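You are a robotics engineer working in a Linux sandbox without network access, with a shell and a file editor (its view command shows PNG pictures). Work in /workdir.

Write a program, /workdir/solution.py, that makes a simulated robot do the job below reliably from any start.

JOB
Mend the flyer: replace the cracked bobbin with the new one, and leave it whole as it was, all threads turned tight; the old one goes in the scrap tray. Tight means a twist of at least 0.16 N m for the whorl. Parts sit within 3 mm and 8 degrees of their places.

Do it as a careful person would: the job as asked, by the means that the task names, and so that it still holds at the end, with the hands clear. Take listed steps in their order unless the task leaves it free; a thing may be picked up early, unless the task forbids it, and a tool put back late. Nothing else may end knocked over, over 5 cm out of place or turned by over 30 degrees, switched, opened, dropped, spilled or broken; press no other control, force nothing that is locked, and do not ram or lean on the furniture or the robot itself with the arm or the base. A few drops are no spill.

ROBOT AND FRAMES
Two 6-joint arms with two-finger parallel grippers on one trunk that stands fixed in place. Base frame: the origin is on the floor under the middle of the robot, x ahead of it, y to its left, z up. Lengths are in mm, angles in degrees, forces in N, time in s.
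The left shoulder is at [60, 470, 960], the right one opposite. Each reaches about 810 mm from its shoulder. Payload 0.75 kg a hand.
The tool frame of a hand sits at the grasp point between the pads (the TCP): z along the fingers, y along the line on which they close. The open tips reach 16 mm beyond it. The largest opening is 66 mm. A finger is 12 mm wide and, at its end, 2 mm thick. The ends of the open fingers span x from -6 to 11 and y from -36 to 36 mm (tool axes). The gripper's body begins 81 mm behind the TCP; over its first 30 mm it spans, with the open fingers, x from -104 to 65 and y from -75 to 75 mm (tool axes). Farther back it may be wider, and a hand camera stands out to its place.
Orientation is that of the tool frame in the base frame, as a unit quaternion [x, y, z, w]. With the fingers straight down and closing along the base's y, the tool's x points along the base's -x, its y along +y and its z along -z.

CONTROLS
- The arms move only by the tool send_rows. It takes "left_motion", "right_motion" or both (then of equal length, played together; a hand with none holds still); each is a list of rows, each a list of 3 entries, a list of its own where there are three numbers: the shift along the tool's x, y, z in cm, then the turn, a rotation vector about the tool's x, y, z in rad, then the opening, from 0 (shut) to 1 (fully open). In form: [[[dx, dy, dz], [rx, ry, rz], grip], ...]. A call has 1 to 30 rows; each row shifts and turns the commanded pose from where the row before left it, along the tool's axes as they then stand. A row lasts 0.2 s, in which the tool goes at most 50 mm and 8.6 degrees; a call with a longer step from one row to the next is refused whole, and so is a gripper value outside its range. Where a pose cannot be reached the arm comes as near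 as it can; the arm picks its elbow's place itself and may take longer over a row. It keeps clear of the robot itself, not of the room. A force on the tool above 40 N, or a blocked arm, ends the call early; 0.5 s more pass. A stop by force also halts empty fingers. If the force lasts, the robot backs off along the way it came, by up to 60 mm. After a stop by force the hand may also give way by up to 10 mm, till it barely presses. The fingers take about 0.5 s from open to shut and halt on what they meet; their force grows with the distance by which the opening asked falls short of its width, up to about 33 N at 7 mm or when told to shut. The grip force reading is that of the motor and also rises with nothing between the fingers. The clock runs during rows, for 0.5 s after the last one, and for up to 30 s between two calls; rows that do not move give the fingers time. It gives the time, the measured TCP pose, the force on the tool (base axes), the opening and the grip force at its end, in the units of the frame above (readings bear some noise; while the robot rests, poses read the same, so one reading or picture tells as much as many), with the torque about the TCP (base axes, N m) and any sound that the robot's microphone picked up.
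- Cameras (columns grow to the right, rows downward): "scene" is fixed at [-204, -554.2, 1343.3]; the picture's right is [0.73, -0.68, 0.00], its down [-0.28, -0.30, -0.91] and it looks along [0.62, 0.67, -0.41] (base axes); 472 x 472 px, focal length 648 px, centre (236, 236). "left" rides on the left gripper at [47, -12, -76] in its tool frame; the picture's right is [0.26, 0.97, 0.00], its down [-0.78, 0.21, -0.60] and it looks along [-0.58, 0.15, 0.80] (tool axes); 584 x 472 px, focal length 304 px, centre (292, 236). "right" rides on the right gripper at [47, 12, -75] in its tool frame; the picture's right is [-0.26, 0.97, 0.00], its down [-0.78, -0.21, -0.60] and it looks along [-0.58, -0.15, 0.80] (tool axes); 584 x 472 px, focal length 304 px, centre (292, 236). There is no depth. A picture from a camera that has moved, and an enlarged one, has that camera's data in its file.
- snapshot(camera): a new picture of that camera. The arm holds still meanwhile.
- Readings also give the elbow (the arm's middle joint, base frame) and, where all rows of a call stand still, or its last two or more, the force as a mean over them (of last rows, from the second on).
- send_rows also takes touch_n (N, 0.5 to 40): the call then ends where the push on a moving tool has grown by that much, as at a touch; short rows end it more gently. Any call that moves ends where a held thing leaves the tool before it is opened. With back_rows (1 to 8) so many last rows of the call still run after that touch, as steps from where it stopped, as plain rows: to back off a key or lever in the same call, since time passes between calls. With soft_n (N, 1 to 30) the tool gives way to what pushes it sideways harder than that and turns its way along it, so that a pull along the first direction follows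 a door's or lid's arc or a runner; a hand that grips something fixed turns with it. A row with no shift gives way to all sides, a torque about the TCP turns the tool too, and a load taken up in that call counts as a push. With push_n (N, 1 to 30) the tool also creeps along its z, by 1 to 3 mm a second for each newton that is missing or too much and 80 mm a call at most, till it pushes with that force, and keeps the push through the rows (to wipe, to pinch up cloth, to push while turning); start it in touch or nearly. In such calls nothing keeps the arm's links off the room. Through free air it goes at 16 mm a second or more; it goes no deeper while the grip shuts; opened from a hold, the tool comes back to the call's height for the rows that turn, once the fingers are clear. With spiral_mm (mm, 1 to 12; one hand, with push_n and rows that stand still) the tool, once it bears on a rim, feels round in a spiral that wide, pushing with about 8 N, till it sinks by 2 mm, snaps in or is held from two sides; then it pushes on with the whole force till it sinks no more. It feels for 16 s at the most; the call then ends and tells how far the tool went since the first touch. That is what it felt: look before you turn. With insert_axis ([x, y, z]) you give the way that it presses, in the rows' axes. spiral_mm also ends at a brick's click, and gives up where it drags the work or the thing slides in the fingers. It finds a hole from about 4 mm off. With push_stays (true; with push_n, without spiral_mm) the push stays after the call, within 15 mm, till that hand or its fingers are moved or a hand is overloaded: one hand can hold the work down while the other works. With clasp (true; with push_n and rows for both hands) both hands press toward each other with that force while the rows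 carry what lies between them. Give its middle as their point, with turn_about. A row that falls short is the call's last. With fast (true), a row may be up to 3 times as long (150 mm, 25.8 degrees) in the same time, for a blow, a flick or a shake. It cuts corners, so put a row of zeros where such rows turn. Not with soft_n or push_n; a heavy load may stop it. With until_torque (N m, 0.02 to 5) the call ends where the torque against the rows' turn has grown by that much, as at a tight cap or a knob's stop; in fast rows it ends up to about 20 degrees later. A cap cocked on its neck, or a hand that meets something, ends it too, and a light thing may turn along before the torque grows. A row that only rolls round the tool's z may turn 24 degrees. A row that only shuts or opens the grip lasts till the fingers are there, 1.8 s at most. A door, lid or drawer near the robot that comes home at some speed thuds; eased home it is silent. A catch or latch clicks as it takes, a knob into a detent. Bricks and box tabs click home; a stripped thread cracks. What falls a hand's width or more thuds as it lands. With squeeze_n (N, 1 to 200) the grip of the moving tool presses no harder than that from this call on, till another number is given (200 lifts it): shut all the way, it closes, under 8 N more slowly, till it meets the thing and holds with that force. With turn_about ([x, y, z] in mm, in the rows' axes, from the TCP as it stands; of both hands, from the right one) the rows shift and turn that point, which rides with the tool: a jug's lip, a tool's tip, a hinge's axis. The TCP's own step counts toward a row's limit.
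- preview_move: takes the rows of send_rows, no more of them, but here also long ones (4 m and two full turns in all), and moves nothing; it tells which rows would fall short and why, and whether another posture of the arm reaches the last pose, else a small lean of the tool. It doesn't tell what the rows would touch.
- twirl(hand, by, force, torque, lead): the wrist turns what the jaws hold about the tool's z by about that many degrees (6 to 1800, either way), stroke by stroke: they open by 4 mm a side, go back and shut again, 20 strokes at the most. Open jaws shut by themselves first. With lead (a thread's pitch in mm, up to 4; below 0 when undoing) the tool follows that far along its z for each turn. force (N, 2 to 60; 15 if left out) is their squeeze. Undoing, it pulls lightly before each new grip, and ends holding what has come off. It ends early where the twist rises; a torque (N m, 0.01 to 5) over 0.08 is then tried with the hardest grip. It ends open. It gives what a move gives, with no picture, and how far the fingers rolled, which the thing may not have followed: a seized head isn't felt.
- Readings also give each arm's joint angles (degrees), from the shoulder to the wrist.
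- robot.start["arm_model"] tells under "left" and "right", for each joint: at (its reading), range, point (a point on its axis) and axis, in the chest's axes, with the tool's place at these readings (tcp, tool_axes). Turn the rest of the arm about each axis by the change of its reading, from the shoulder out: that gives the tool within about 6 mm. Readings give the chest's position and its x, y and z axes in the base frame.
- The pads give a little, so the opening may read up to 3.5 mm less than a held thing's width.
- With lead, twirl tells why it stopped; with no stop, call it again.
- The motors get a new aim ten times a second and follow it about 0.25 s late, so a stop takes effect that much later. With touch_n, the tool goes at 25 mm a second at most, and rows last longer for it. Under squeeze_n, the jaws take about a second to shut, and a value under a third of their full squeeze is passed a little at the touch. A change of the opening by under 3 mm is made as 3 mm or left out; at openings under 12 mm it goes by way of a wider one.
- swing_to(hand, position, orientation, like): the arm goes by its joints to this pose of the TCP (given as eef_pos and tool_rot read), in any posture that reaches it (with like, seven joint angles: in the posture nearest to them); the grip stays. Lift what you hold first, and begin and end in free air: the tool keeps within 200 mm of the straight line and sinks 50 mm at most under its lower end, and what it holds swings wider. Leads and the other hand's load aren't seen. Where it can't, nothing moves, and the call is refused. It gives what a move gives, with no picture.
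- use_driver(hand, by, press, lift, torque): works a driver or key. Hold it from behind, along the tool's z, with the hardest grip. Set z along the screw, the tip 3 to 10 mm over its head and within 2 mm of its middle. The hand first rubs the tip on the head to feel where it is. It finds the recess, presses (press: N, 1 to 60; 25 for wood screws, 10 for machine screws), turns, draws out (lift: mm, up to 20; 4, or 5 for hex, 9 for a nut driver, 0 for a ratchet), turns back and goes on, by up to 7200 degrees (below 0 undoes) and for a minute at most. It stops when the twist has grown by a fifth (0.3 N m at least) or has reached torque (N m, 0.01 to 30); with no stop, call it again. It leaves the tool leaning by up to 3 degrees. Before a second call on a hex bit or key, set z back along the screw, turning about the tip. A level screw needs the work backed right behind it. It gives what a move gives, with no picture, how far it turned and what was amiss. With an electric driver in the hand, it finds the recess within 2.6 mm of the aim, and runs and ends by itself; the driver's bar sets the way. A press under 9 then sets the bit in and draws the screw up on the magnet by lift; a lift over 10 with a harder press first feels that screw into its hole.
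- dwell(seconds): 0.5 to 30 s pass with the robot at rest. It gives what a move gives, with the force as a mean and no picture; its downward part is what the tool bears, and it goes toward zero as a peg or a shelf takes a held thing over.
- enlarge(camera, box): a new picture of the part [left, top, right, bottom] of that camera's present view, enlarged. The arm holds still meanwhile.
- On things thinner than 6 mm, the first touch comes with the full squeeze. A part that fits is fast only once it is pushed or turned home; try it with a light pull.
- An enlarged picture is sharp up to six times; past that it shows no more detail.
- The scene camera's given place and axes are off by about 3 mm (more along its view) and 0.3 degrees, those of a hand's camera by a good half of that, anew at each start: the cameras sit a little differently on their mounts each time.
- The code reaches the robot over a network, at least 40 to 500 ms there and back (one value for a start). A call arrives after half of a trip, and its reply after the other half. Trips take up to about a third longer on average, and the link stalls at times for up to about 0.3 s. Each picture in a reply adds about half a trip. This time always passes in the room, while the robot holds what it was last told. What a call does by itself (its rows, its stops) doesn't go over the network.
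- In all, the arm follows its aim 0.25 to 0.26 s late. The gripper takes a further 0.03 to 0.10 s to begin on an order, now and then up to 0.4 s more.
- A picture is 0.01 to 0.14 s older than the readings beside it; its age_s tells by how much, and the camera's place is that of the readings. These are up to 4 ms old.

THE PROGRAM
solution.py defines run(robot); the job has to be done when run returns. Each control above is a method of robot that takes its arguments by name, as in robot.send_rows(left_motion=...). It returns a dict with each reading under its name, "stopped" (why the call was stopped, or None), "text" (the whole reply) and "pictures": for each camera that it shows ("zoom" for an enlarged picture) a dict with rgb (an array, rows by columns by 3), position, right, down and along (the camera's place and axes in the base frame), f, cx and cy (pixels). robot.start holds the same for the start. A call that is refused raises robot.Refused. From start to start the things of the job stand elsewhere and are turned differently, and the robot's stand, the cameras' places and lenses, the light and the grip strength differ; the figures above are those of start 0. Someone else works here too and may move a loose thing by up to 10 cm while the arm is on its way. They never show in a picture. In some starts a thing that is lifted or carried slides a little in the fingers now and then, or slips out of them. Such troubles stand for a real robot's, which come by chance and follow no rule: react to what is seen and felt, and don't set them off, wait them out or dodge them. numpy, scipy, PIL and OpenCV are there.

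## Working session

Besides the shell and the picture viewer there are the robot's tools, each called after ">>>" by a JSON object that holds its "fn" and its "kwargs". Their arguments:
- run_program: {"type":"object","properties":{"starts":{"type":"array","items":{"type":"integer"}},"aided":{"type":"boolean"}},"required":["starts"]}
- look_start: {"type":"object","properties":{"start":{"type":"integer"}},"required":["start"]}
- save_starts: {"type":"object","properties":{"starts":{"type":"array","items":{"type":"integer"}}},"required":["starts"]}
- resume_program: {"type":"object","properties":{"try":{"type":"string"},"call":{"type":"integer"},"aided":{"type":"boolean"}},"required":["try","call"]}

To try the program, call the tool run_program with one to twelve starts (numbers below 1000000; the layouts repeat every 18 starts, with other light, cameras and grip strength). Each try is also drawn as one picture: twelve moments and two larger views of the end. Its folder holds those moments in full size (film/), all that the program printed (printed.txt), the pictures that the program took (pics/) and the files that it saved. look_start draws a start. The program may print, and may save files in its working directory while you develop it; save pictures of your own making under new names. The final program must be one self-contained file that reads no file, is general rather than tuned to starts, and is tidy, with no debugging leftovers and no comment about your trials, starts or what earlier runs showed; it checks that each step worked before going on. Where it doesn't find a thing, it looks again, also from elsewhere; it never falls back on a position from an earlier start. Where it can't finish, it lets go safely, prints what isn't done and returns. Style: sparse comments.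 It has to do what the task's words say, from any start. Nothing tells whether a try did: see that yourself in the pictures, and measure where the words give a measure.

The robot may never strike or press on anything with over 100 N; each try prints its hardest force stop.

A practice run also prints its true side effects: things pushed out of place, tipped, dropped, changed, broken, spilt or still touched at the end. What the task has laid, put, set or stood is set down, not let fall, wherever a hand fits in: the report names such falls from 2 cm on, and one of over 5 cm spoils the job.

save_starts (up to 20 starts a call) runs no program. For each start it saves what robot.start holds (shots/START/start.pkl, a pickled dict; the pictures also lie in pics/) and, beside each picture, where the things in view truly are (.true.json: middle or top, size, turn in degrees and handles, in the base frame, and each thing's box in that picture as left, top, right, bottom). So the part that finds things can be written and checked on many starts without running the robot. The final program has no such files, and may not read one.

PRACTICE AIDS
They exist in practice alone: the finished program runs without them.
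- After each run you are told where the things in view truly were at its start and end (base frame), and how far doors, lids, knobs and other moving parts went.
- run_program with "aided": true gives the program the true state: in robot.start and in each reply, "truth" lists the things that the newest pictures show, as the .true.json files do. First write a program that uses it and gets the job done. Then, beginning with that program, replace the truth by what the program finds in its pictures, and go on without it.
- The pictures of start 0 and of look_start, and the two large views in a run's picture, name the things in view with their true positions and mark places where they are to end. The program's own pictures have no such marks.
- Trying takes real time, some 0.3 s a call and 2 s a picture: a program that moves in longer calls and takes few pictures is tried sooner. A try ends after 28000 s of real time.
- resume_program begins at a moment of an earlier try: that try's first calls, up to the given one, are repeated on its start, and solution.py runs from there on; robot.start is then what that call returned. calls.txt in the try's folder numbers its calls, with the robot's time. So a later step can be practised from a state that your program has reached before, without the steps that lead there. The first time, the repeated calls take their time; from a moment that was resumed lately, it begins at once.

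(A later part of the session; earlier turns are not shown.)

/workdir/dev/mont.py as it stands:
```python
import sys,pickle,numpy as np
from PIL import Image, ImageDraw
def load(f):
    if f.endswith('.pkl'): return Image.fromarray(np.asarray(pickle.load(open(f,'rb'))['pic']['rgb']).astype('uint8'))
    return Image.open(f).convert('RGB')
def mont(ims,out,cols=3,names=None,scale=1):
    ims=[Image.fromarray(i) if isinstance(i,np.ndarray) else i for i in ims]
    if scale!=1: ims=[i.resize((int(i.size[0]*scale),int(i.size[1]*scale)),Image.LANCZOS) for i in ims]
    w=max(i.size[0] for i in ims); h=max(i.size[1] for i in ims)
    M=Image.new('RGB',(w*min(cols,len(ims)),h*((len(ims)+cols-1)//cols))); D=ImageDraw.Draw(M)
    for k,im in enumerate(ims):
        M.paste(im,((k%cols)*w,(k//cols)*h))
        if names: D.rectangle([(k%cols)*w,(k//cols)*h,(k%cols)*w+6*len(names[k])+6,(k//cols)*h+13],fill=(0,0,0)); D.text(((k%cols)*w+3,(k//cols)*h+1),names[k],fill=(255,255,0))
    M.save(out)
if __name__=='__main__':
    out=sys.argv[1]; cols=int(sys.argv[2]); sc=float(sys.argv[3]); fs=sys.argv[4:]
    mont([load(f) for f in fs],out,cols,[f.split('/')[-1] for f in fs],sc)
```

```bash
cd /workdir/runs/010_start3; cat printed.txt; python3 ../../dev/mont.py ../../pics/m.png 3 1 z?.pkl
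```

```text
0.6210454046564899 [430.47  72.86 835.29] [2.59 0.9  0.48]
   settle 0 [ 39.14 -33.33 -40.68] 1.74 [47.99 31.29 50.12  0.04 99.88  0.16]
      asked [ -0.3   20.79 -30.05  -1.19  10.55  -0.35] got [ -0.39  21.97 -33.37  -1.21  12.26  -0.3 ]
   settle 1 [-1.06 -0.13 -4.78] 0.46 [ 47.6   53.26  16.76  -1.16 112.14  -0.14]
      asked [0.09 0.5  0.   0.   0.27 0.  ] got [ 0.08  0.56 -0.4  -0.04  0.61 -0.09]
   settle 2 [ 0.14 -0.53 -1.38] 0.35 [ 47.68  53.82  16.36  -1.2  112.75  -0.23]
0.644015468898098 [431.55  71.57 837.67] [2.88 1.12 0.09]
   settle 0 [  1.31  -1.4  -23.02] 0.42 [ 47.68  53.82  16.36  -1.2  112.75  -0.23]
      asked [-0.   -4.11 12.56  0.06 -8.44 -0.24] got [-0.04 -4.56 13.22 -0.01 -8.51 -0.13]
   settle 1 [ 0.51 -1.5  -1.02] 0.23 [ 47.64  49.27  29.57  -1.22 104.23  -0.36]
      asked [ 0.07  0.1   0.    0.   -0.41  0.  ] got [ 0.2   0.16 -0.61 -0.03  0.09 -0.03]
   settle 2 [ 1.01  0.6  -2.52] 0.25 [ 47.83  49.43  28.97  -1.25 104.32  -0.39]
      asked [-0.12  0.26  0.    0.   -0.06  0.  ] got [-0.13 -0.05  0.06  0.06 -0.15  0.1 ]
   settle 3 [ 0.01  0.2  -2.72] 0.41 [ 47.71  49.37  29.02  -1.19 104.17  -0.29]
      asked [-0.01  0.28  0.    0.    0.06  0.  ] got [ 0.01  0.73 -0.37 -0.02  0.15  0.01]
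   settle 4 [-0.29  0.6   2.48] 0.23 [ 47.72  50.11  28.65  -1.21 104.32  -0.28]
      asked [-0.02 -0.25  0.    0.    0.18  0.  ] got [-0.02 -0.32  1.19 -0.01 -0.61 -0.11]
   settle 5 [ 0.11 -0.2   5.38] 0.41 [ 47.7   49.79  29.84  -1.22 103.71  -0.39]
      asked [ 0.01 -0.56  0.    0.   -0.07  0.  ] got [-0.03 -0.29  0.53  0.02 -0.49  0.09]
0.6484262722521317 [432.3   70.26 837.77] [2.84 0.95 0.05] [  0.01   1.06 125.55]
   settle 0 [ 0.08 -1.33  5.39] 0.35 [ 47.67  49.49  30.37  -1.21 103.22  -0.3 ]
      asked [ 0.09 -0.57  0.    0.   -0.3   0.  ] got [ 0.17  0.04 -0.25 -0.12 -0.36  0.14]
   settle 1 [-0.32  0.87  4.59] 0.37 [ 47.84  49.54  30.12  -1.33 102.86  -0.16]
      asked [-0.04 -0.47  0.    0.    0.24  0.  ] got [ 0.02 -0.35 -0.4   0.01  0.5  -0.1 ]
   settle 2 [ 0.38  0.47 -0.91] 0.56 [ 47.86  49.18  29.72  -1.32 103.36  -0.26]
      asked [-0.06  0.09  0.    0.    0.03  0.  ] got [-0.06  0.09 -0.34 -0.    0.25 -0.06]
   settle 3 [-0.02  0.07 -1.81] 0.56 [ 47.8   49.27  29.37  -1.32 103.61  -0.32]
      asked [-0.    0.19  0.    0.    0.03  0.  ] got [ 0.    0.01 -0.04 -0.    0.03 -0.  ]
   settle 4 [-0.02  0.07 -1.91] 0.56 [ 47.8   49.28  29.33  -1.32 103.64  -0.32]
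      asked [-0.    0.2   0.    0.    0.03  0.  ] got [ 0.02  0.21  0.21 -0.01 -0.16  0.13]
   settle 5 [0.08 0.27 1.19] 0.37 [ 47.83  49.49  29.54  -1.33 103.48  -0.19]
open t 29.4 p [434.6  63.6 969.3] p-cmd [ -0.31   0.31 -15.63] q [  47.8   49.6   28.9   -1.3  103.9 -159.7] lag [-0.04 -1.74  0.23  0.1  -0.43 -0.62] F [ 1.7 -2.6  0.5] w 58.9 0.0 tw -0.04
grip t 31.3 p [436.2  64.8 969.2] p-cmd [  1.29   1.51 -15.73] q [  47.6   49.6   29.    -1.4  103.8 -160.3] lag [ 0.18 -1.51 -0.24  0.08 -0.03 -0.06] F [-0.27  0.78  0.49] w 44.9 17.2 tw -0.07
turned t 35.2 p [434.6  63.9 970.1] p-cmd [ -0.31   0.61 -14.83] q [ 47.7  49.6  28.7  -1.2 104.1 159.1] lag [ 0.05 -1.61  0.13 -0.1  -0.42  0.55] F [-6.5  6.9 -2.7] w 43.7 15.4 tw 0.04
[([430.0, 60.0, 964.0], -143.0, 0)]
pull t 37.1 p [434.3  64.  970. ] p-cmd [  0.11  -0.35 -35.17] q [ 47.8  49.6  28.8  -1.2 104.1 159.2] lag [-0.01 -3.45 -0.37 -0.03 -0.13 -0.07] F [ 0.9 -1.2 -8.6] w 43.7 15.3 tw 0.00
[([430.0, 60.0, 964.0], -143.0, 0)]
open t 43.9 p [435.1  64.1 972.7] p-cmd [  0.1    0.64 -13.73] q [  47.7   49.6   28.2   -1.3  104.3 -160.8] lag [ 0.02 -1.51  0.17  0.09 -0.37 -0.12] F [-4.8  4.4 -1.7] w 59.7 0.1 tw -0.00
grip t 45.4 p [435.2  65.  972.7] p-cmd [  0.2    1.54 -13.73] q [  47.6   49.3   28.8   -1.2  104.1 -160.8] lag [ 0.13 -1.02 -0.77 -0.01  0.13 -0.16] F [-3.12  3.73  0.21] w 44.9 17.6 tw 0.01
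turned t 49.2 p [434.1  64.9 973.7] p-cmd [ -0.9    1.44 -12.73] q [ 47.7  49.2  28.9  -1.3 104.2 158.2] lag [ 0.02 -1.01 -0.61  0.05 -0.17  0.95] F [ 2.3 -4.   9.6] w 44.5 17.0 tw 0.04
[([430.0, 60.0, 965.0], 178.0, 0)]
pull t 51.0 p [433.9  64.8 974. ] p-cmd [  0.36  -0.71 -34.66] q [ 47.8  49.2  28.8  -1.2 104.2 158.4] lag [-0.02 -3.41 -0.37 -0.01 -0.07 -0.27] F [ 4.8 -6.8 -7.5] w 44.5 17.2 tw -0.03
[([430.0, 60.0, 965.0], 178.0, 0)]
open t 56.8 p [434.4  64.7 976.7] p-cmd [ -0.03   0.17 -13.27] q [  47.7   48.9   28.7   -1.3  104.2 -161.5] lag [ 0.01 -1.24 -0.26 -0.01 -0.01 -0.25] F [ 1.3 -2.9  1.2] w 59.7 0.1 tw 0.01
grip t 58.1 p [435.2  65.4 976.8] p-cmd [  0.77   0.87 -13.17] q [  47.6   48.9   28.8   -1.4  104.2 -161.7] lag [ 0.09 -1.4   0.05  0.09 -0.23 -0.14] F [-0.31  1.03  0.58] w 44.9 16.9 tw -0.02
turned t 61.9 p [433.8  65.2 977.4] p-cmd [ -0.63   0.67 -12.57] q [ 47.7  49.   28.5  -1.3 104.6 157.2] lag [-0.03 -1.19 -0.23  0.07 -0.25  0.98] F [-0.3 -0.3 -0.4] w 44.1 14.7 tw 0.03
[([430.0, 60.0, 966.0], 127.0, 0)]
pull t 63.9 p [433.6  65.3 977.8] p-cmd [  0.52  -0.69 -34.5 ] q [ 47.7  49.   28.5  -1.3 104.6 157.5] lag [-0.01 -3.33 -0.49 -0.01 -0.03 -0.42] F [ -0.3   0.  -14.6] w 44.1 14.5 tw -0.05
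[([430.0, 60.0, 966.0], 128.0, 0)]
open t 70.2 p [434.6  65.6 978.1] p-cmd [  0.54   0.69 -15.52] q [  47.7   48.9   28.6   -1.5  104.5 -162.1] lag [ 0.05 -1.62  0.    0.13 -0.25 -0.69] F [ 5.  -5.5  3. ] w 58.9 0.1 tw 0.01
grip t 71.7 p [434.1  65.7 976. ] p-cmd [  0.04   0.79 -17.62] q [  47.7   49.    28.7   -1.4  104.5 -162.8] lag [ 0.08 -1.68 -0.3  -0.05 -0.17  0.12] F [-0.96  1.27  0.03] w 44.9 18.2 tw 0.01
turned t 75.6 p [433.8  65.8 976.5] p-cmd [ -0.26   0.89 -17.12] q [ 47.7  48.7  29.3  -1.3 104.2 156.5] lag [ 0.05 -1.29 -0.93 -0.01  0.22  0.77] F [ 4.1 -3.7  3.1] w 44.5 17.5 tw 0.06
[([430.0, 60.0, 967.0], 88.0, 0)]
pull t 77.6 p [433.7  65.6 977.7] p-cmd [  0.57  -0.94 -33.67] q [ 47.8  48.6  29.2  -1.4 104.3 156.3] lag [-0.03 -3.36 -0.27  0.03 -0.09  0.14] F [ 7.7 -6.7  0.3] w 44.5 17.5 tw 0.06
[([430.0, 60.0, 967.0], 89.0, 0)]
open t 84.1 p [434.   66.1 981.4] p-cmd [ -0.08   0.61 -11.31] q [  47.7   48.2   29.3   -1.4  104.2 -162.9] lag [ 0.01 -1.07 -0.2   0.08 -0.16 -0.64] F [ 3.1 -3.7  2.6] w 59.3 0.1 tw -0.05
grip t 85.5 p [434.5  65.4 980.5] p-cmd [  0.42  -0.09 -12.21] q [  47.7   48.5   28.8   -1.4  104.3 -163.7] lag [ 0.03 -1.32  0.1  -0.01 -0.14  0.09] F [-0.2  -0.34  0.98] w 45.2 17.5 tw -0.03
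turned t 89.2 p [433.9  65.4 981.4] p-cmd [ -0.18  -0.09 -11.31] q [ 47.7  48.4  28.7  -1.3 104.4 155.6] lag [-0.02 -1.31  0.26 -0.   -0.36  0.82] F [-6.1  7.3  1. ] w 45.2 17.4 tw -0.00
[([430.0, 60.0, 969.0], 49.0, 1)]
pull t 91.0 p [434.2  65.1 985.2] p-cmd [  1.19  -1.28 -31.06] q [ 47.7  48.5  27.8  -1.3 104.9 155.8] lag [ 0.02 -3.44  0.4  -0.04 -0.44 -0.23] F [-0.5 -1.  -2.5] w 45.2 17.3 tw -0.00
[([430.0, 60.0, 973.0], 49.0, 1)]
open t 96.8 p [434.1  65.1 987.4] p-cmd [  0.02  -0.1  -10.19] q [  47.7   48.4   27.7   -1.3  104.9 -163.7] lag [ 0.01 -1.21  0.28 -0.05 -0.34 -0.65] F [ 1.1 -1.3  0.4] w 59.3 0.0 tw -0.01
grip t 98.3 p [434.5  65.8 983. ] p-cmd [  0.42   0.6  -14.59] q [  47.7   48.1   29.    -1.4  104.1 -164.4] lag [ 0.06 -1.07 -0.85  0.03  0.34 -0.02] F [ 0.67 -0.65  0.75] w 44.1 17.7 tw 0.03
STOP stopped in row 9 (left hand): the force on the tool passed its limit at 57 N (the readings are from after the stop); the commanded pose is now the measured one
turned t 100.7 p [429.6  85.6 984.4] p-cmd [0. 0. 0.] q [ 46.9  48.2  28.9  -2.1 109.3 -30.2] lag [0. 0. 0. 0. 0. 0.] F [-7.6  4.7  8.5] w 26.1 5.8 tw 0.22
[([430.0, 60.0, 968.0], 49.0, 0)]
pull t 102.7 p [ 435.3   87.7 1003.3] p-cmd [  6.7    1.03 -14.75] q [ 46.4  45.9  29.4  -2.5 108.  -29.6] lag [ 0.46 -0.93 -1.2   0.38  1.6  -0.47] F [ 5.3 -4.5  1.7] w 0.0 20.5 tw 0.02
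[([430.0, 60.0, 968.0], -13.0, 0)]
```

View /workdir/pics/m.png

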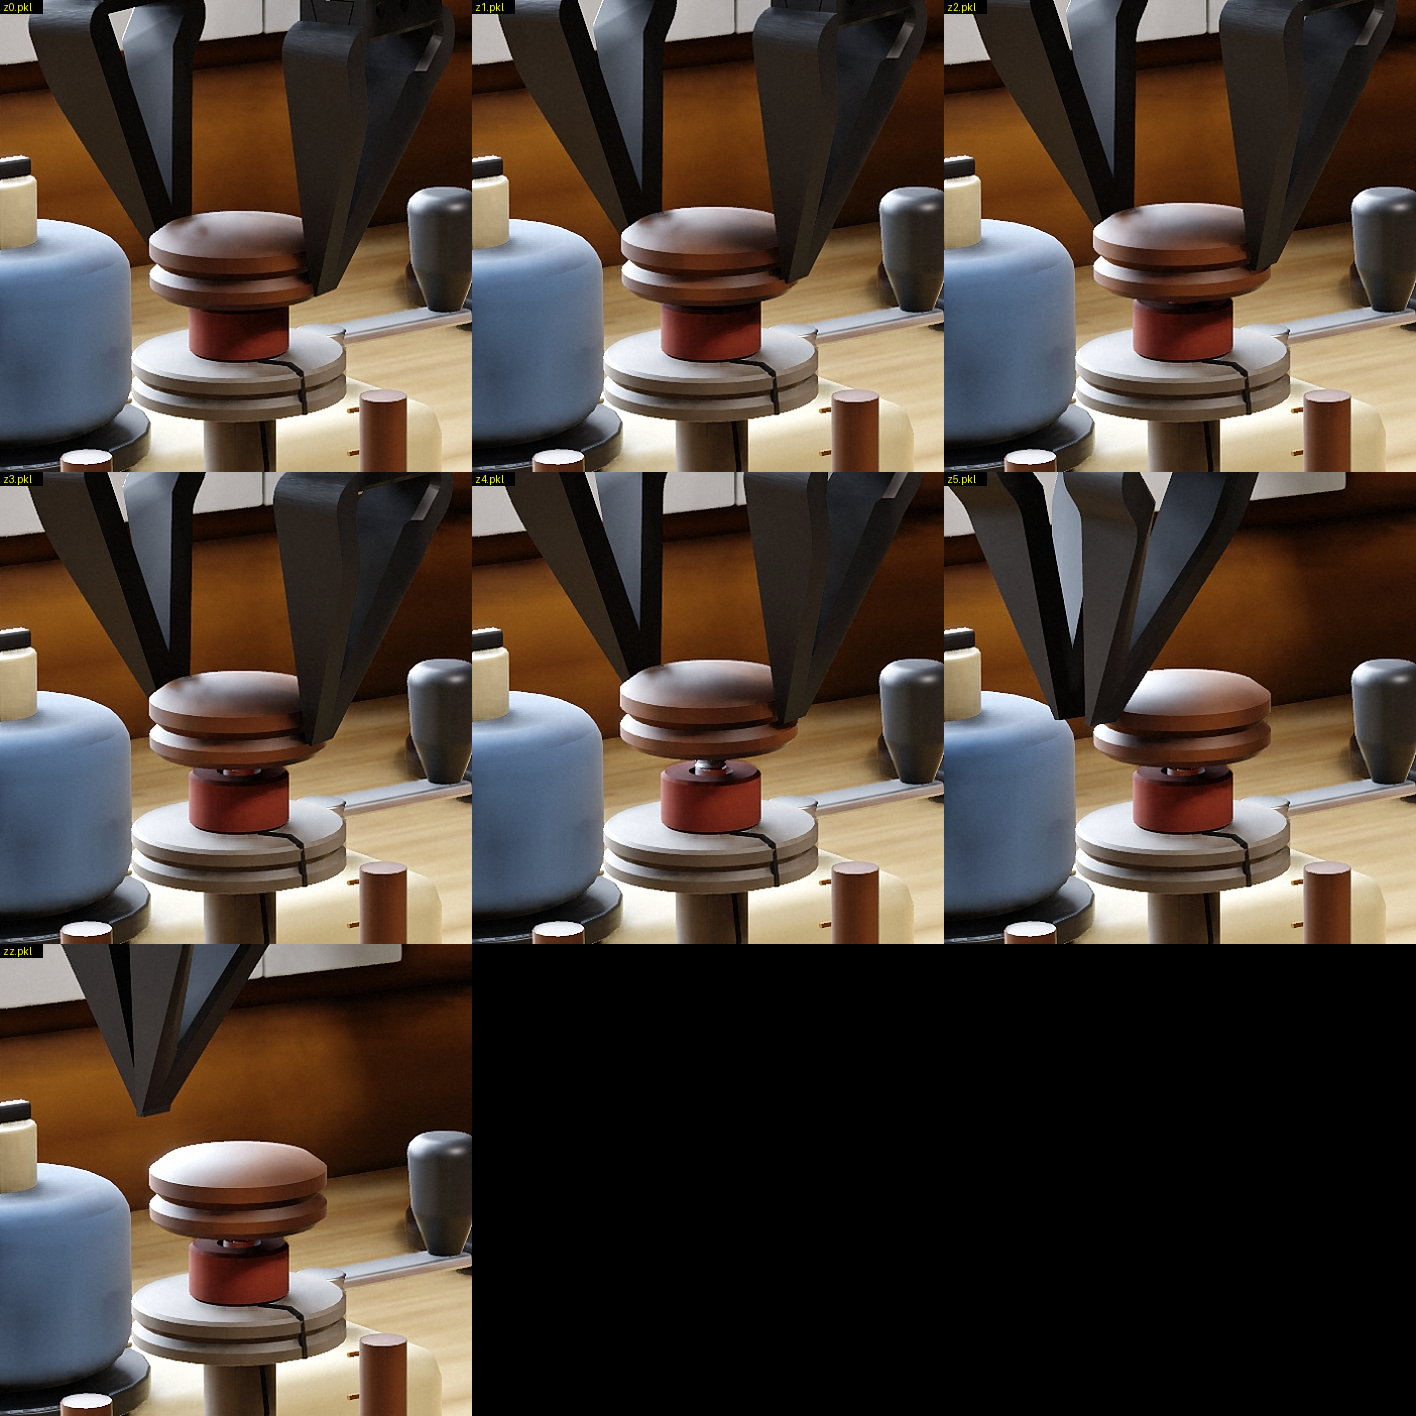

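```bash
cd /workdir; ls; ls dev runs; cat dev/vis.py; cat dev/models.py
```

```text
dev
pics
runs
shots
solution.py
start0
dev:
__pycache__
arm.py
ba.py
kin.py
models.py
mont.py
mot.py
poses006.pkl
prof.py
t1.py
vis.py

runs:
002_start1
003_start3
004_start3
005_start3
006_start3
007_start3
008_start3
009_start11
009_start2
009_start3
010_start3
import numpy as np, cv2
from scipy.spatial.transform import Rotation as Rot
UP=np.array([0,0,1.])
def unit(v):
    v=np.asarray(v,float); return v/np.linalg.norm(v,axis=-1,keepdims=True)
def rotvec(R): return Rot.from_matrix(R).as_rotvec()
def turn(v): return Rot.from_rotvec(v).as_matrix()

class Lathe:
    """A turned solid: profile of (radius, height, whether the corner shows as an edge)."""
    def __init__(s, profile, at=(0,0,0), shown=True):
        s.profile=np.array(profile,float); s.at=np.array(at,float); s.shown=shown
    def moved(s, by, shown=True): return Lathe(s.profile, s.at+by, shown)
    def outline(s, eye, gap):
        e=eye-s.at; pts=[]; tans=[]; ids=[]
        for k,(r,z,edge) in enumerate(s.profile):
            if edge and r>0:
                a=np.linspace(0,2*np.pi,max(10,int(2*np.pi*r/gap)),endpoint=False)+k
                pts.append(np.c_[r*np.cos(a),r*np.sin(a),np.full(len(a),z)])
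                tans.append(np.c_[-np.sin(a),np.cos(a),0*a]); ids.append(np.c_[np.full(len(a),k),0*a])
        for k,((r0,z0,_),(r1,z1,_)) in enumerate(zip(s.profile,s.profile[1:])):
            if z1-z0<1: continue
            c=(r0+(r1-r0)/(z1-z0)*(e[2]-z0))/max(np.hypot(*e[:2]),1e-6)
            if abs(c)>0.95: continue
            n=max(1,int(np.hypot(r1-r0,z1-z0)/gap)); t=(np.arange(n)+.5)/n
            for a in np.arctan2(e[1],e[0])+np.array([1,-1])*np.arccos(c):
                A=np.array([r0*np.cos(a),r0*np.sin(a),z0]); B=np.array([r1*np.cos(a),r1*np.sin(a),z1])
                pts.append(A+t[:,None]*(B-A)); tans.append(np.tile(unit(B-A),(n,1))); ids.append(np.c_[np.full(n,k),t])
        s.ids=np.vstack(ids)
        return np.vstack(pts)+s.at,np.vstack(tans)
    def hides(s, eye, pts):
        o=eye-s.at; d=pts-eye; end=1-0.8/np.linalg.norm(d,axis=1); hit=np.zeros(len(d),bool)
        with np.errstate(all='ignore'):
            for (r0,z0,_),(r1,z1,_) in zip(s.profile,s.profile[1:]):
                if abs(z1-z0)<1e-3:
                    t=(z0-o[2])/d[:,2]; r=np.hypot(o[0]+t*d[:,0],o[1]+t*d[:,1])
                    hit|=(t>0)&(t<end)&(r>min(r0,r1))&(r<max(r0,r1)-.05)
                    continue
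                k=(r1-r0)/(z1-z0); g=r0-.05+k*(o[2]-z0)
                a=d[:,0]**2+d[:,1]**2-(k*d[:,2])**2; b=d[:,:2]@o[:2]-g*k*d[:,2]
                root=np.sqrt(b*b-a*(o[:2]@o[:2]-g*g))
                for t in ((-b-root)/a,(-b+root)/a):
                    z=o[2]+t*d[:,2]; hit|=(t>0)&(t<end)&(z>=min(z0,z1))&(z<=max(z0,z1))
        return hit

class View:
    def __init__(s, pic):
        s.rgb=np.asarray(pic['rgb']); s.eye=np.array(pic['position'],float)
        u,_,vt=np.linalg.svd(np.array([pic['right'],pic['down'],pic['along']],float)); s.axes=u@vt
        s.f=pic['f']; s.centre=np.array([pic['cx'],pic['cy']])-.5
        s.size=np.array(s.rgb.shape[1::-1])
        s.img=cv2.GaussianBlur(np.sqrt(s.rgb.astype(np.float32)+6)*16,(0,0),.8)
        s.free=np.ones(s.rgb.shape[:2],np.uint8); s.maps={}
    def project(s,X):
        d=(X-s.eye)@s.axes.T
        return s.centre+s.f*d[...,:2]/np.maximum(d[...,2:],1)
    def ray(s,uv): 
        uv=np.asarray(uv,float); return unit(np.concatenate([(uv-s.centre)/s.f,np.ones(uv.shape[:-1]+(1,))],-1)@s.axes)
    def pixel(s,X): return ((X-s.eye)@s.axes[2])/s.f
    def sees(s,X):
        uv=s.project(X); ok=((uv>3)&(uv<s.size-4)).all(-1)&((X-s.eye)@s.axes[2]>5)
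        ij=np.clip(uv,0,s.size-1).astype(int)
        return ok&(s.free[ij[...,1],ij[...,0]]>0)
    def normals(s,X,T):
        t=s.project(X+.05*T)-s.project(X-.05*T)
        return unit(t[...,::-1]*[1,-1]+1e-12)
    def distances(s,shrink):
        if shrink not in s.maps:
            img=cv2.GaussianBlur(s.img,(0,0),.45*shrink)[::shrink,::shrink] if shrink>1 else s.img
            gx,gy=(cv2.Sobel(img,cv2.CV_32F,*o,scale=1/8) for o in((1,0),(0,1)))
            c,t=((gx*gx-gy*gy).sum(2),2*(gx*gy).sum(2))
            mag=np.sqrt(np.hypot(c,t)); ang=np.arctan2(t,c)/2
            low=max(3.,2*np.median(mag))
            e=cv2.Canny((20*mag*np.cos(ang)).astype(np.int16),(20*mag*np.sin(ang)).astype(np.int16),20*low,35*low,L2gradient=True)>0
            s.maps[shrink]=np.array([cv2.distanceTransform((~(e&(np.cos(2*(ang-k*np.pi/12))>.8))).astype(np.uint8),cv2.DIST_L2,3) for k in range(12)])*shrink
        return s.maps[shrink]
    def edges(s,uv,n,reach):
        steps=np.arange(-reach-1.5,reach+1.6,.5); t=n[:,::-1]*[1,-1]; line=0
        for side in(-1.5,0,1.5):
            P=(uv[:,None]+steps[None,:,None]*n[:,None]+side*t[:,None]).astype(np.float32)
            line=line+cv2.remap(s.img,P[...,0],P[...,1],cv2.INTER_CUBIC,borderMode=cv2.BORDER_REPLICATE)/3
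        g=np.linalg.norm(line[:,2:]-line[:,:-2],axis=2)
        l,m,r=g[:,:-2],g[:,1:-1],g[:,2:]
        at=steps[2:-2]+.25*(l-r)/np.minimum(l-2*m+r,-1e-6)
        strength=np.where((m>l)&(m>=r),m**2/(m**2+6**2),0)*(m>2.5)
        k=np.argmax(strength*np.exp(-2*(at/reach)**2),1); i=np.arange(len(k))
        return np.where(strength[i,k]>0,at[i,k],0),strength[i,k]

def contour(view,model,R,p,gap,ids=False):
    eye=(view.eye-p)@R
    parts=[m.outline(eye,gap) for m in model if m.shown]
    X,T=(np.vstack(c) for c in zip(*parts))
    ok=view.sees(X@R.T+p)
    for m in model: ok[ok]=~m.hides(eye,X[ok])
    if ids: return X[ok],T[ok],np.vstack([np.c_[np.full(len(m.ids),k),m.ids] for k,m in enumerate(model) if m.shown])[ok]
    return X[ok],T[ok]

def refine(views,model,R,p,reaches=(5,3,3,2,2,1.5),slack=(30,30,30,.2,.2,.2),prior=None):
    R0,p0=prior or (R,p); stiff=np.diag(1/np.array(slack,float)**2)
    for reach in reaches:
        data=[]
        for v in views:
            X,T=contour(v,model,R,p,4*v.pixel(p))
            if len(X)<10: continue
            W=X@R.T+p; n=v.normals(W,T@R.T); uv=v.project(W); off,w=v.edges(uv,n,reach)
            G=np.stack([((v.project(W+.1*a)-uv)*n).sum(1)/.1 for a in np.eye(3)],1)
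            data.append((np.c_[G,np.cross(W-p,G)],off,w))
        if not data: return R,p,0.,np.eye(6)*1e3
        J,off,w=(np.concatenate(c) for c in zip(*data))
        x=np.zeros(6); back=np.r_[p0-p,rotvec(R0@R.T)]
        for _ in range(5):
            k=w/(1+((off-J@x)/(.3*reach))**2)**2
            H=(J.T*k)@J+stiff; x=np.linalg.solve(H,(J.T*k)@off+stiff@back)
        R,p=turn(x[3:])@R,p+x[:3]
    return R,p,float(np.mean(w*np.exp(-.5*((off-J@x)/.7)**2))),np.linalg.inv(H)

def rate(view,X,T,Rs,ps,blur):
    shrink=max(1,int(blur/1.5)); D=view.distances(shrink)
    near=np.exp(-.5*(D/blur)**2)
    near-=.7*np.array([cv2.blur(m,(int(12*blur/shrink),)*2) for m in near])
    near=np.pad(near*view.free[::shrink,::shrink],((0,0),(1,1),(1,1)))
    out=[]
    for i in range(0,len(ps),2000):
        A=(view.axes@Rs[i:i+2000]).astype(np.float32); b=((ps[i:i+2000]-view.eye)@view.axes.T).astype(np.float32)
        C=A@X.T.astype(np.float32)+b[:,:,None]; D=A@T.T.astype(np.float32)
        u,v=C[:,0]/C[:,2],C[:,1]/C[:,2]
        k=np.rint(np.arctan2(u*D[:,2]-D[:,0],D[:,1]-v*D[:,2])*(12/np.pi)).astype(int)%12
        col=np.clip((u*view.f+view.centre[0])/shrink+1.5,0,near.shape[2]-1).astype(int)
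        row=np.clip((v*view.f+view.centre[1])/shrink+1.5,0,near.shape[1]-1).astype(int)
        out.append(near[k,row,col].mean(1))
    return np.concatenate(out)

def search(view,model,R,p,shift,tilt,spin=0.,pivot=None,count=12000,seed=0):
    rng=np.random.default_rng(seed); px=view.pixel(p); pivot=p if pivot is None else pivot
    X,T=contour(view,model,R,p,2.)
    if len(X)<15: return R,p,0.,np.eye(6)*1e3
    pick=rng.permutation(len(X))[:200]; X,T=X[pick],T[pick]
    slack=np.r_[np.ones(3)*shift,np.radians([tilt,tilt,spin])+1e-5]
    x=rng.normal(size=(count,6))*slack
    def poses(x):
        Q=turn(x[:,3:]); return Q@R,pivot+Q@(p-pivot)+x[:,:3]
    for blur in np.array([2.,1.4,1.,.7,.5]):
        s=rate(view,X,T,*poses(x),max(1.,blur/px))-.004*((x/slack)**2).sum(1)
        best=x[np.argsort(-s)[:100]]
        step=np.minimum(slack/2,blur*np.array([.7,.7,.7,.015,.015,.015]))
        x=np.vstack([best,np.repeat(best,20,0)+rng.normal(size=(2000,6))*step])
        x[100:,:3]+=rng.normal(size=(2000,1))*min(blur,np.min(shift)/3)*unit(p-view.eye)
    tried=[]; fits=[]
    for b,Rb,pb in zip(best,*poses(best)):
        if len(tried)<4 and all(np.linalg.norm((b-t)*[1,1,1,60,60,40])>2.5 for t in tried):
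            tried.append(b); r=max(2.,1./px)
            fits.append(refine([view],model,Rb,pb,(r,r,(r+2)/2,2,2,1.5),slack,(R,p)))
    return max(fits,key=lambda f:f[2])
from vis import *
def mirror(half,h): return half+[(r,h-z,e) for r,z,e in half[::-1]]
BOBBIN=Lathe(mirror([(4.2,1.5,1),(5.7,0,1),(27,0,1),(28,1,1),(28,4,1),(26,6,1),(28,8,1),(28,11,1),(9.5,14,1)],100)+[(4.2,1.5,0)])
COLLAR=Lathe([(4.3,0,1),(12.5,0,0),(13,.3,1),(13,13.7,1),(12.5,14,0),(4.3,14,1),(4.3,0,0)])
WHORL=Lathe([(0,0,0),(19,0,1),(23,2.4,1),(23,5.4,1),(20.3,7.9,1),(23,10.4,1),(23,14.4,1),(18.4,18,0),(0,20,0)])
ROD=Lathe([(0,0,0),(6.5,0,0),(6.5,66,1),(0,66,0)])
STACK=[BOBBIN,COLLAR.moved([0,0,100]),WHORL.moved([0,0,114.5])]
ARMS=[ROD.moved([0,s*47,16]) for s in(-1,1)]
def draw(view,model,R,p,img=None,col=(0,255,0),gap=3,scale=1):
    img=view.rgb.copy() if img is None else img
    if scale!=1 and img.shape[0]==view.rgb.shape[0]: img=cv2.resize(img,None,fx=scale,fy=scale,interpolation=cv2.INTER_CUBIC)
    X,T=contour(view,model,R,p,gap*view.pixel(p))
    for u,v in (view.project(X@R.T+p)+.5)*scale-.5: cv2.circle(img,(int(round(u)),int(round(v))),0 if scale==1 else 1,col,-1)
    return img
```

```bash
cd /workdir; cat dev/arm.py; cat solution.py; cat dev/mont.py; cat dev/ba.py; nproc; free -g
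```

```text
import numpy as np, pickle
from vis import *
np.set_printoptions(precision=2, suppress=True, linewidth=220)
JOINTS=[0,1,3,4,5,6]
def hand_frame(az, tilt=0., roll=0.):
    a=np.array([np.cos(az),np.sin(az),0]); t=np.radians(tilt)
    z=np.sin(t)*a-np.cos(t)*UP; x=-np.cos(t)*a-np.sin(t)*UP
    return np.c_[x,np.cross(z,x),z]@turn([0,0,np.radians(roll)])
class Arm:
    def __init__(s, robot, name, model=None):
        s.robot,s.name=robot,name
        m=model or robot.start['arm_model'][name]; chest=np.array(robot.start['chest position'])
        s.q0=np.array(m['at'])[JOINTS]; s.points=np.array(m['point'])[JOINTS]+chest; s.axes=unit(np.array(m['axis'])[JOINTS])
        s.p0=np.array(m['tcp'])+chest; s.R0=Rot.from_matrix(np.array(m['tool_axes']).T).as_matrix()
        s.shoulder=s.points[1]
        s.read(robot.start); s.cp,s.cR=s.p.copy(),s.R.copy(); s.grip=min(1.,s.width/65.9)
    def read(s,r):
        n=s.name; s.r=r
        s.p=np.array(r[n+'_eef_pos'],float); s.R=Rot.from_quat(r[n+'_tool_rot']).as_matrix()
        s.width=r[n+'_grip_width']; s.force=np.array(r.get(n+'_mean force',r[n+'_force'])); s.q=np.array(r[n+'_joint angles'])[JOINTS]
        s.twist=float(np.array(r[n+'_ft_torque'])@s.R[:,2])
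        return r
    def fk(s,q):
        R=np.eye(3); t=np.zeros(3); A=[]; P=[]
        for a,p,d in zip(s.axes,s.points,np.radians(q-s.q0)):
            A.append(R@a); P.append(R@p+t); Q=turn(a*d); t=t+R@(p-Q@p); R=R@Q
        p=R@s.p0+t; A=np.array(A)
        return p,R@s.R0,np.vstack([np.cross(A,p-np.array(P)).T,A.T])*np.pi/180
    def ik(s,p,R,q):
        q=np.array(q,float); W=np.array([1,1,1,200,200,200.])
        for _ in range(60):
            pp,RR,J=s.fk(q); e=np.r_[p-pp,rotvec(R@RR.T)]*W; J=J*W[:,None]
            if np.abs(e).max()<.005: break
            d=np.linalg.solve(J.T@J+.003*np.eye(6),J.T@e); q+=d*min(1,10/np.abs(d).max()); q[2]=max(q[2],11.6)
        return q
    def az(s,p): d=np.asarray(p)-s.shoulder; return np.arctan2(d[1],d[0])
    def rows(s,p,R,step=30.,swing=7.):
        p=np.asarray(p,float); w=rotvec(s.cR.T@R)
        n=int(max(1,np.ceil(np.linalg.norm(p-s.cp)/step),np.ceil(np.degrees(np.linalg.norm(w))/swing)))
        d=(p-s.cp)/n; out=[]
        for i in range(n):
            out.append([list(s.cR.T@d/10),list(w/n),s.grip]); s.cR=s.cR@turn(w/n)
        s.cp=p.copy()
        return out
    def roll_rows(s,deg,step=22.):
        n=int(max(1,np.ceil(abs(deg)/step))); s.cR=s.cR@turn([0,0,np.radians(deg)])
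        return [[[0,0,0],[0,0,np.radians(deg)/n],s.grip]]*n
    def send(s,rows,**kw):
        for i in range(0,len(rows),30):
            r=s.read(s.robot.send_rows(**{s.name+'_motion':rows[i:i+30]},**kw))
            if r['stopped']:
                print('STOP',r['stopped']); s.cp,s.cR=s.p.copy(),s.R.copy(); break
        return r
    def still(s,n=1): return [[[0,0,0],[0,0,0],s.grip]]*n
    def move(s,p,R=None,step=30.,wait=0,**kw):
        return s.send(s.rows(p,s.cR if R is None else R,step)+s.still(wait),**kw)
    def swing(s,p,R):
        r=s.read(s.robot.swing_to(hand=s.name,position=list(p),orientation=list(Rot.from_matrix(R).as_quat()))); s.cp,s.cR=np.array(p,float),R; return r
    def lag(s): 
        q=s.ik(s.p,s.R,s.q); return s.ik(s.cp,s.cR,q)-q
    def show(s,tag=''):
        print(tag,'t',s.r['clock'],'p',s.p,'p-cmd',s.p-s.cp,'q',s.q,'lag',s.lag(),'F',s.force,'w',s.width,s.r[s.name+'_grip_force'],'tw %.2f'%s.twist)
    def goto(s,p,R,n=3,tol=0.7,step=30.,verbose=False):
        p=np.asarray(p,float)
        s.move(p+s.cp-s.p,s.cR@s.R.T@R,step)
        for i in range(n):
            if verbose: s.show('  goto')
            e=p-s.p; w=rotvec(R@s.R.T)
            if np.linalg.norm(e)<tol and np.linalg.norm(w)<0.008: break
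            s.move(s.cp+e,turn(w)@s.cR)
        if verbose: s.show('  goto end')
    def snap(s,tag,cam=None,box=None):
        cam=cam or s.name
        r=s.robot.snapshot(camera=cam) if box is None else s.robot.enlarge(camera=cam,box=[int(b) for b in box])
        pic=list(r['pictures'].values())[0]
        pickle.dump(dict(pic=pic,cam=cam,hand=s.name,p=s.p,R=s.R,q=s.q,width=s.width,truth=r.get('truth')),open(f'{tag}.pkl','wb'))
        return pic
    def zoom(s,tag,X,half,cam='scene',ref=None):
        u,v=View(ref or s.robot.start['pictures']['scene']).project(np.array(X,float)); k=1 if cam=='scene' else 1.237
        return s.snap(tag,cam,[u-half*k,v-half,u+half*k,v+half])
    BAND=np.array([.15,.95,.42,.25,.3,.25])
    def sag(s,q):
        p,R,_=s.fk(q); w=p-200*R[:,2]
        return np.array([0,-.0026*np.hypot(*(w-s.shoulder)[:2]),-.45,0,0,0])
    def joints(s): return s.ik(s.p,s.R,s.q)
    def drive(s,goal,step=30.,extra=0.,rest=True,**kw):
        q=s.joints(); way=np.sign(goal-q)*(np.abs(goal-q)>.04); mid=goal+s.sag(goal)
        rows=s.rows(*s.fk(mid+way*(s.BAND+extra))[:2],step)
        if rest: rows+=s.still(2)+s.rows(*s.fk(mid)[:2])
        s.send(rows,**kw)
        return way
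    def settle(s,p,R,tol=(.6,1.5),tries=6,point=np.zeros(3),step=30.,verbose=False):
        """Brings the tool-frame point to where pose (p, R) would have it."""
        want=p+R@point; extra=np.zeros((2,6))
        for i in range(tries):
            q=s.joints(); e=want-s.p-s.R@point; w=np.degrees(np.linalg.norm(rotvec(R@s.R.T)))
            if verbose: print('   settle',i,e,'%.2f'%w,q)
            if np.hypot(*e[:2])<tol[0] and abs(e[2])<tol[1] and w<1.2: return True
            if np.hypot(*e[:2])<3 and abs(e[2])<7 and w<1.:
                J=s.fk(q)[2]; J=J[:3]+np.cross(J[3:].T,s.R@point).T
                if abs(e[2])<tol[1]/2: e[2]=0
                goal=q.copy(); goal[[0,1,4]]+=np.linalg.solve(J[:,[0,1,4]],e)
            else: goal=s.ik(p,R,q)
            side=(goal>q).astype(int)
            way=s.drive(goal,step,extra[side,range(6)])
            short=(goal-s.joints())*way
            if np.abs(goal-q).max()<3: extra[side,range(6)]+=np.clip(short,-.3,.4)
            if verbose: print('      asked',goal-q,'got',s.joints()-q)
        return False
import sys; sys.path.insert(0,'/workdir/dev')
from arm import *
from models import *
def tr(r,n='whorl'):
    return [(t['centre'],t['yaw'],t['tilt']) for t in r['truth'] if t['name']==n]
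def run(robot):
    T = {t['name']: t for t in robot.start['truth']}
    F=np.array(T['cracked bobbin']['centre'])-[0,0,50]
    L,O=Arm(robot,'left'),Arm(robot,'right')
    if F[1]<0: L,O=O,L
    O.swing([300,400*np.sign(O.shoulder[1]),1150],hand_frame(0))
    az=L.az(F); a=np.array([np.cos(az),np.sin(az),0]); H=hand_frame(az)
    L.swing(F-50*a+[0,0,200],H)
    v=View(L.snap('a')); R,p,s,C=search(v,STACK+ARMS,np.eye(3),F,7,3,3,pivot=L.p); print(s,p,np.degrees(rotvec(R)))
    L.settle(p+R@[0,0,155],R@H,tol=(1.5,3),verbose=True)
    v=View(L.snap('b')); R,p,s,C=search(v,STACK+ARMS,R,p,2,.7,1,pivot=L.p); print(s,p,np.degrees(rotvec(R)))
    L.settle(p+R@[0,0,131],R@H,verbose=True)
    v=View(L.snap('c')); R,p,s,C=search(v,STACK+ARMS,R,p,2,.7,1,pivot=L.p); print(s,p,np.degrees(rotvec(R)),R.T@(L.p-p))
    L.settle(p+R@[0,0,131],R@H,verbose=True)
    for k in range(8):
        L.grip=.9
        L.send(L.still(1)+L.roll_rows(160 if k==0 else 320)); L.show('open')
        L.grip=0; L.send(L.still(1),squeeze_n=20); L.show('grip')
        r=L.send(L.roll_rows(-320)); L.show('turned'); print(tr(r))
        v=View(L.snap(f'e{k}')); L.zoom(f'z{k}',F+[0,0,132],39)
        p0=L.cp.copy(); z0=L.p[2]; q=L.joints(); g=q.copy(); g[1]-=.7
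        L.drive(g,extra=.3,rest=False); L.show('pull'); print(tr(L.r))
        if L.p[2]-z0>4: break
        L.drive(q)
    L.zoom(f'zz',F+[0,0,132],39)
import sys,pickle,numpy as np
from PIL import Image, ImageDraw
def load(f):
    if f.endswith('.pkl'): return Image.fromarray(np.asarray(pickle.load(open(f,'rb'))['pic']['rgb']).astype('uint8'))
    return Image.open(f).convert('RGB')
def mont(ims,out,cols=3,names=None,scale=1):
    ims=[Image.fromarray(i) if isinstance(i,np.ndarray) else i for i in ims]
    if scale!=1: ims=[i.resize((int(i.size[0]*scale),int(i.size[1]*scale)),Image.LANCZOS) for i in ims]
    w=max(i.size[0] for i in ims); h=max(i.size[1] for i in ims)
    M=Image.new('RGB',(w*min(cols,len(ims)),h*((len(ims)+cols-1)//cols))); D=ImageDraw.Draw(M)
    for k,im in enumerate(ims):
        M.paste(im,((k%cols)*w,(k//cols)*h))
        if names: D.rectangle([(k%cols)*w,(k//cols)*h,(k%cols)*w+6*len(names[k])+6,(k//cols)*h+13],fill=(0,0,0)); D.text(((k%cols)*w+3,(k//cols)*h+1),names[k],fill=(255,255,0))
    M.save(out)
if __name__=='__main__':
    out=sys.argv[1]; cols=int(sys.argv[2]); sc=float(sys.argv[3]); fs=sys.argv[4:]
    mont([load(f) for f in fs],out,cols,[f.split('/')[-1] for f in fs],sc)
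import pickle,sys
from models import *
from mont import mont
np.set_printoptions(precision=2,suppress=True,linewidth=200)
def vertex_fit(cases,model,reach=4,mirror_of=None):
    """cases: (view,R,p). Prints (dr,dz) of each profile vertex and (dx,dy) per solid."""
    shown=[m for m in model if m.shown]; rows={}
    for v,R,p in cases:
        X,T,I=contour(v,model,R,p,3*v.pixel(p),True)
        if len(X)==0: continue
        W=X@R.T+p; n=v.normals(W,T@R.T); uv=v.project(W); off,w=v.edges(uv,n,reach)
        G=np.stack([((v.project(W+.1*a)-uv)*n).sum(1)/.1 for a in R.T],1)
        for k,m in enumerate(shown):
            s=I[:,0]==k
            if not s.any(): continue
            rad=X[s]-m.at; rad[:,2]=0; rad=unit(rad+1e-9)
            J=np.zeros((s.sum(),2*len(m.profile)+2)); i=np.arange(s.sum()); kk=I[s,1].astype(int); t=I[s,2]
            gr=(G[s]*rad).sum(1); gz=G[s][:,2]
            J[i,2*kk]+=(1-t)*gr; J[i,2*kk+1]+=(1-t)*gz; k2=np.minimum(kk+1,len(m.profile)-1); J[i,2*k2]+=t*gr; J[i,2*k2+1]+=t*gz
            if m.at[:2].any(): J[:,-2:]=G[s][:,:2]
            rows.setdefault(k,[]).append((J,off[s],w[s]))
    for k,d in rows.items():
        J,off,w=(np.concatenate(c) for c in zip(*d)); x=np.zeros(J.shape[1])
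        for it in range(12):
            kk=w/(1+((off-J@x)/max(.7,reach*.7**it))**2)**2
            H=(J.T*kk)@J+np.eye(len(x))*1; x=np.linalg.solve(H,(J.T*kk)@off)
        sd=np.sqrt(np.diag(np.linalg.inv(H)))
        print('solid',k,shown[k].at,'dxy',x[-2:])
        for j,(r,z,e) in enumerate(shown[k].profile):
            if min(sd[2*j],sd[2*j+1])<.5: print('   (%.2f,%.2f) -> (%.2f,%.2f)  sd %.2f %.2f'%(r,z,r+x[2*j],z+x[2*j+1],sd[2*j],sd[2*j+1]))
if __name__=='__main__':
    P=pickle.load(open('poses006.pkl','rb')); cw=[];cn=[];ims=[]
    ROD=Lathe([(0,0,0),(6.5,0,0),(6.5,66,1),(0,66,0)]); ARMS=[ROD.moved([0,s*47,16]) for s in(-1,1)]
    for t,(R,p) in P.items():
        v=View(pickle.load(open(f'../runs/006_start3/{t}.pkl','rb'))['pic']); z=View(pickle.load(open(f'../runs/006_start3/{t}z0.pkl','rb'))['pic'])
        model=STACK+ARMS if t[0]=='w' else [BOBBIN]
        if t[0]=='w':
            best=max((refine([z,v],model,R@turn([0,0,a]),p,(8,6,4,3,2,2)) for a in np.radians(np.arange(-8,9,2))),key=lambda f:f[2]); R,p=best[:2]; print(t,best[2],np.degrees(rotvec(R.T)))
        (cw if t[0]=='w' else cn).append((z,R,p)); ims.append(draw(z,model,R,p,gap=6))
    vertex_fit(cw,STACK+ARMS); vertex_fit(cn,[BOBBIN])
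    mont(ims,'../pics/m.png',3)
2
               total        used        free      shared  buff/cache   available
Mem:               3           0           3           0           0           3
Swap:              0           0           0
```

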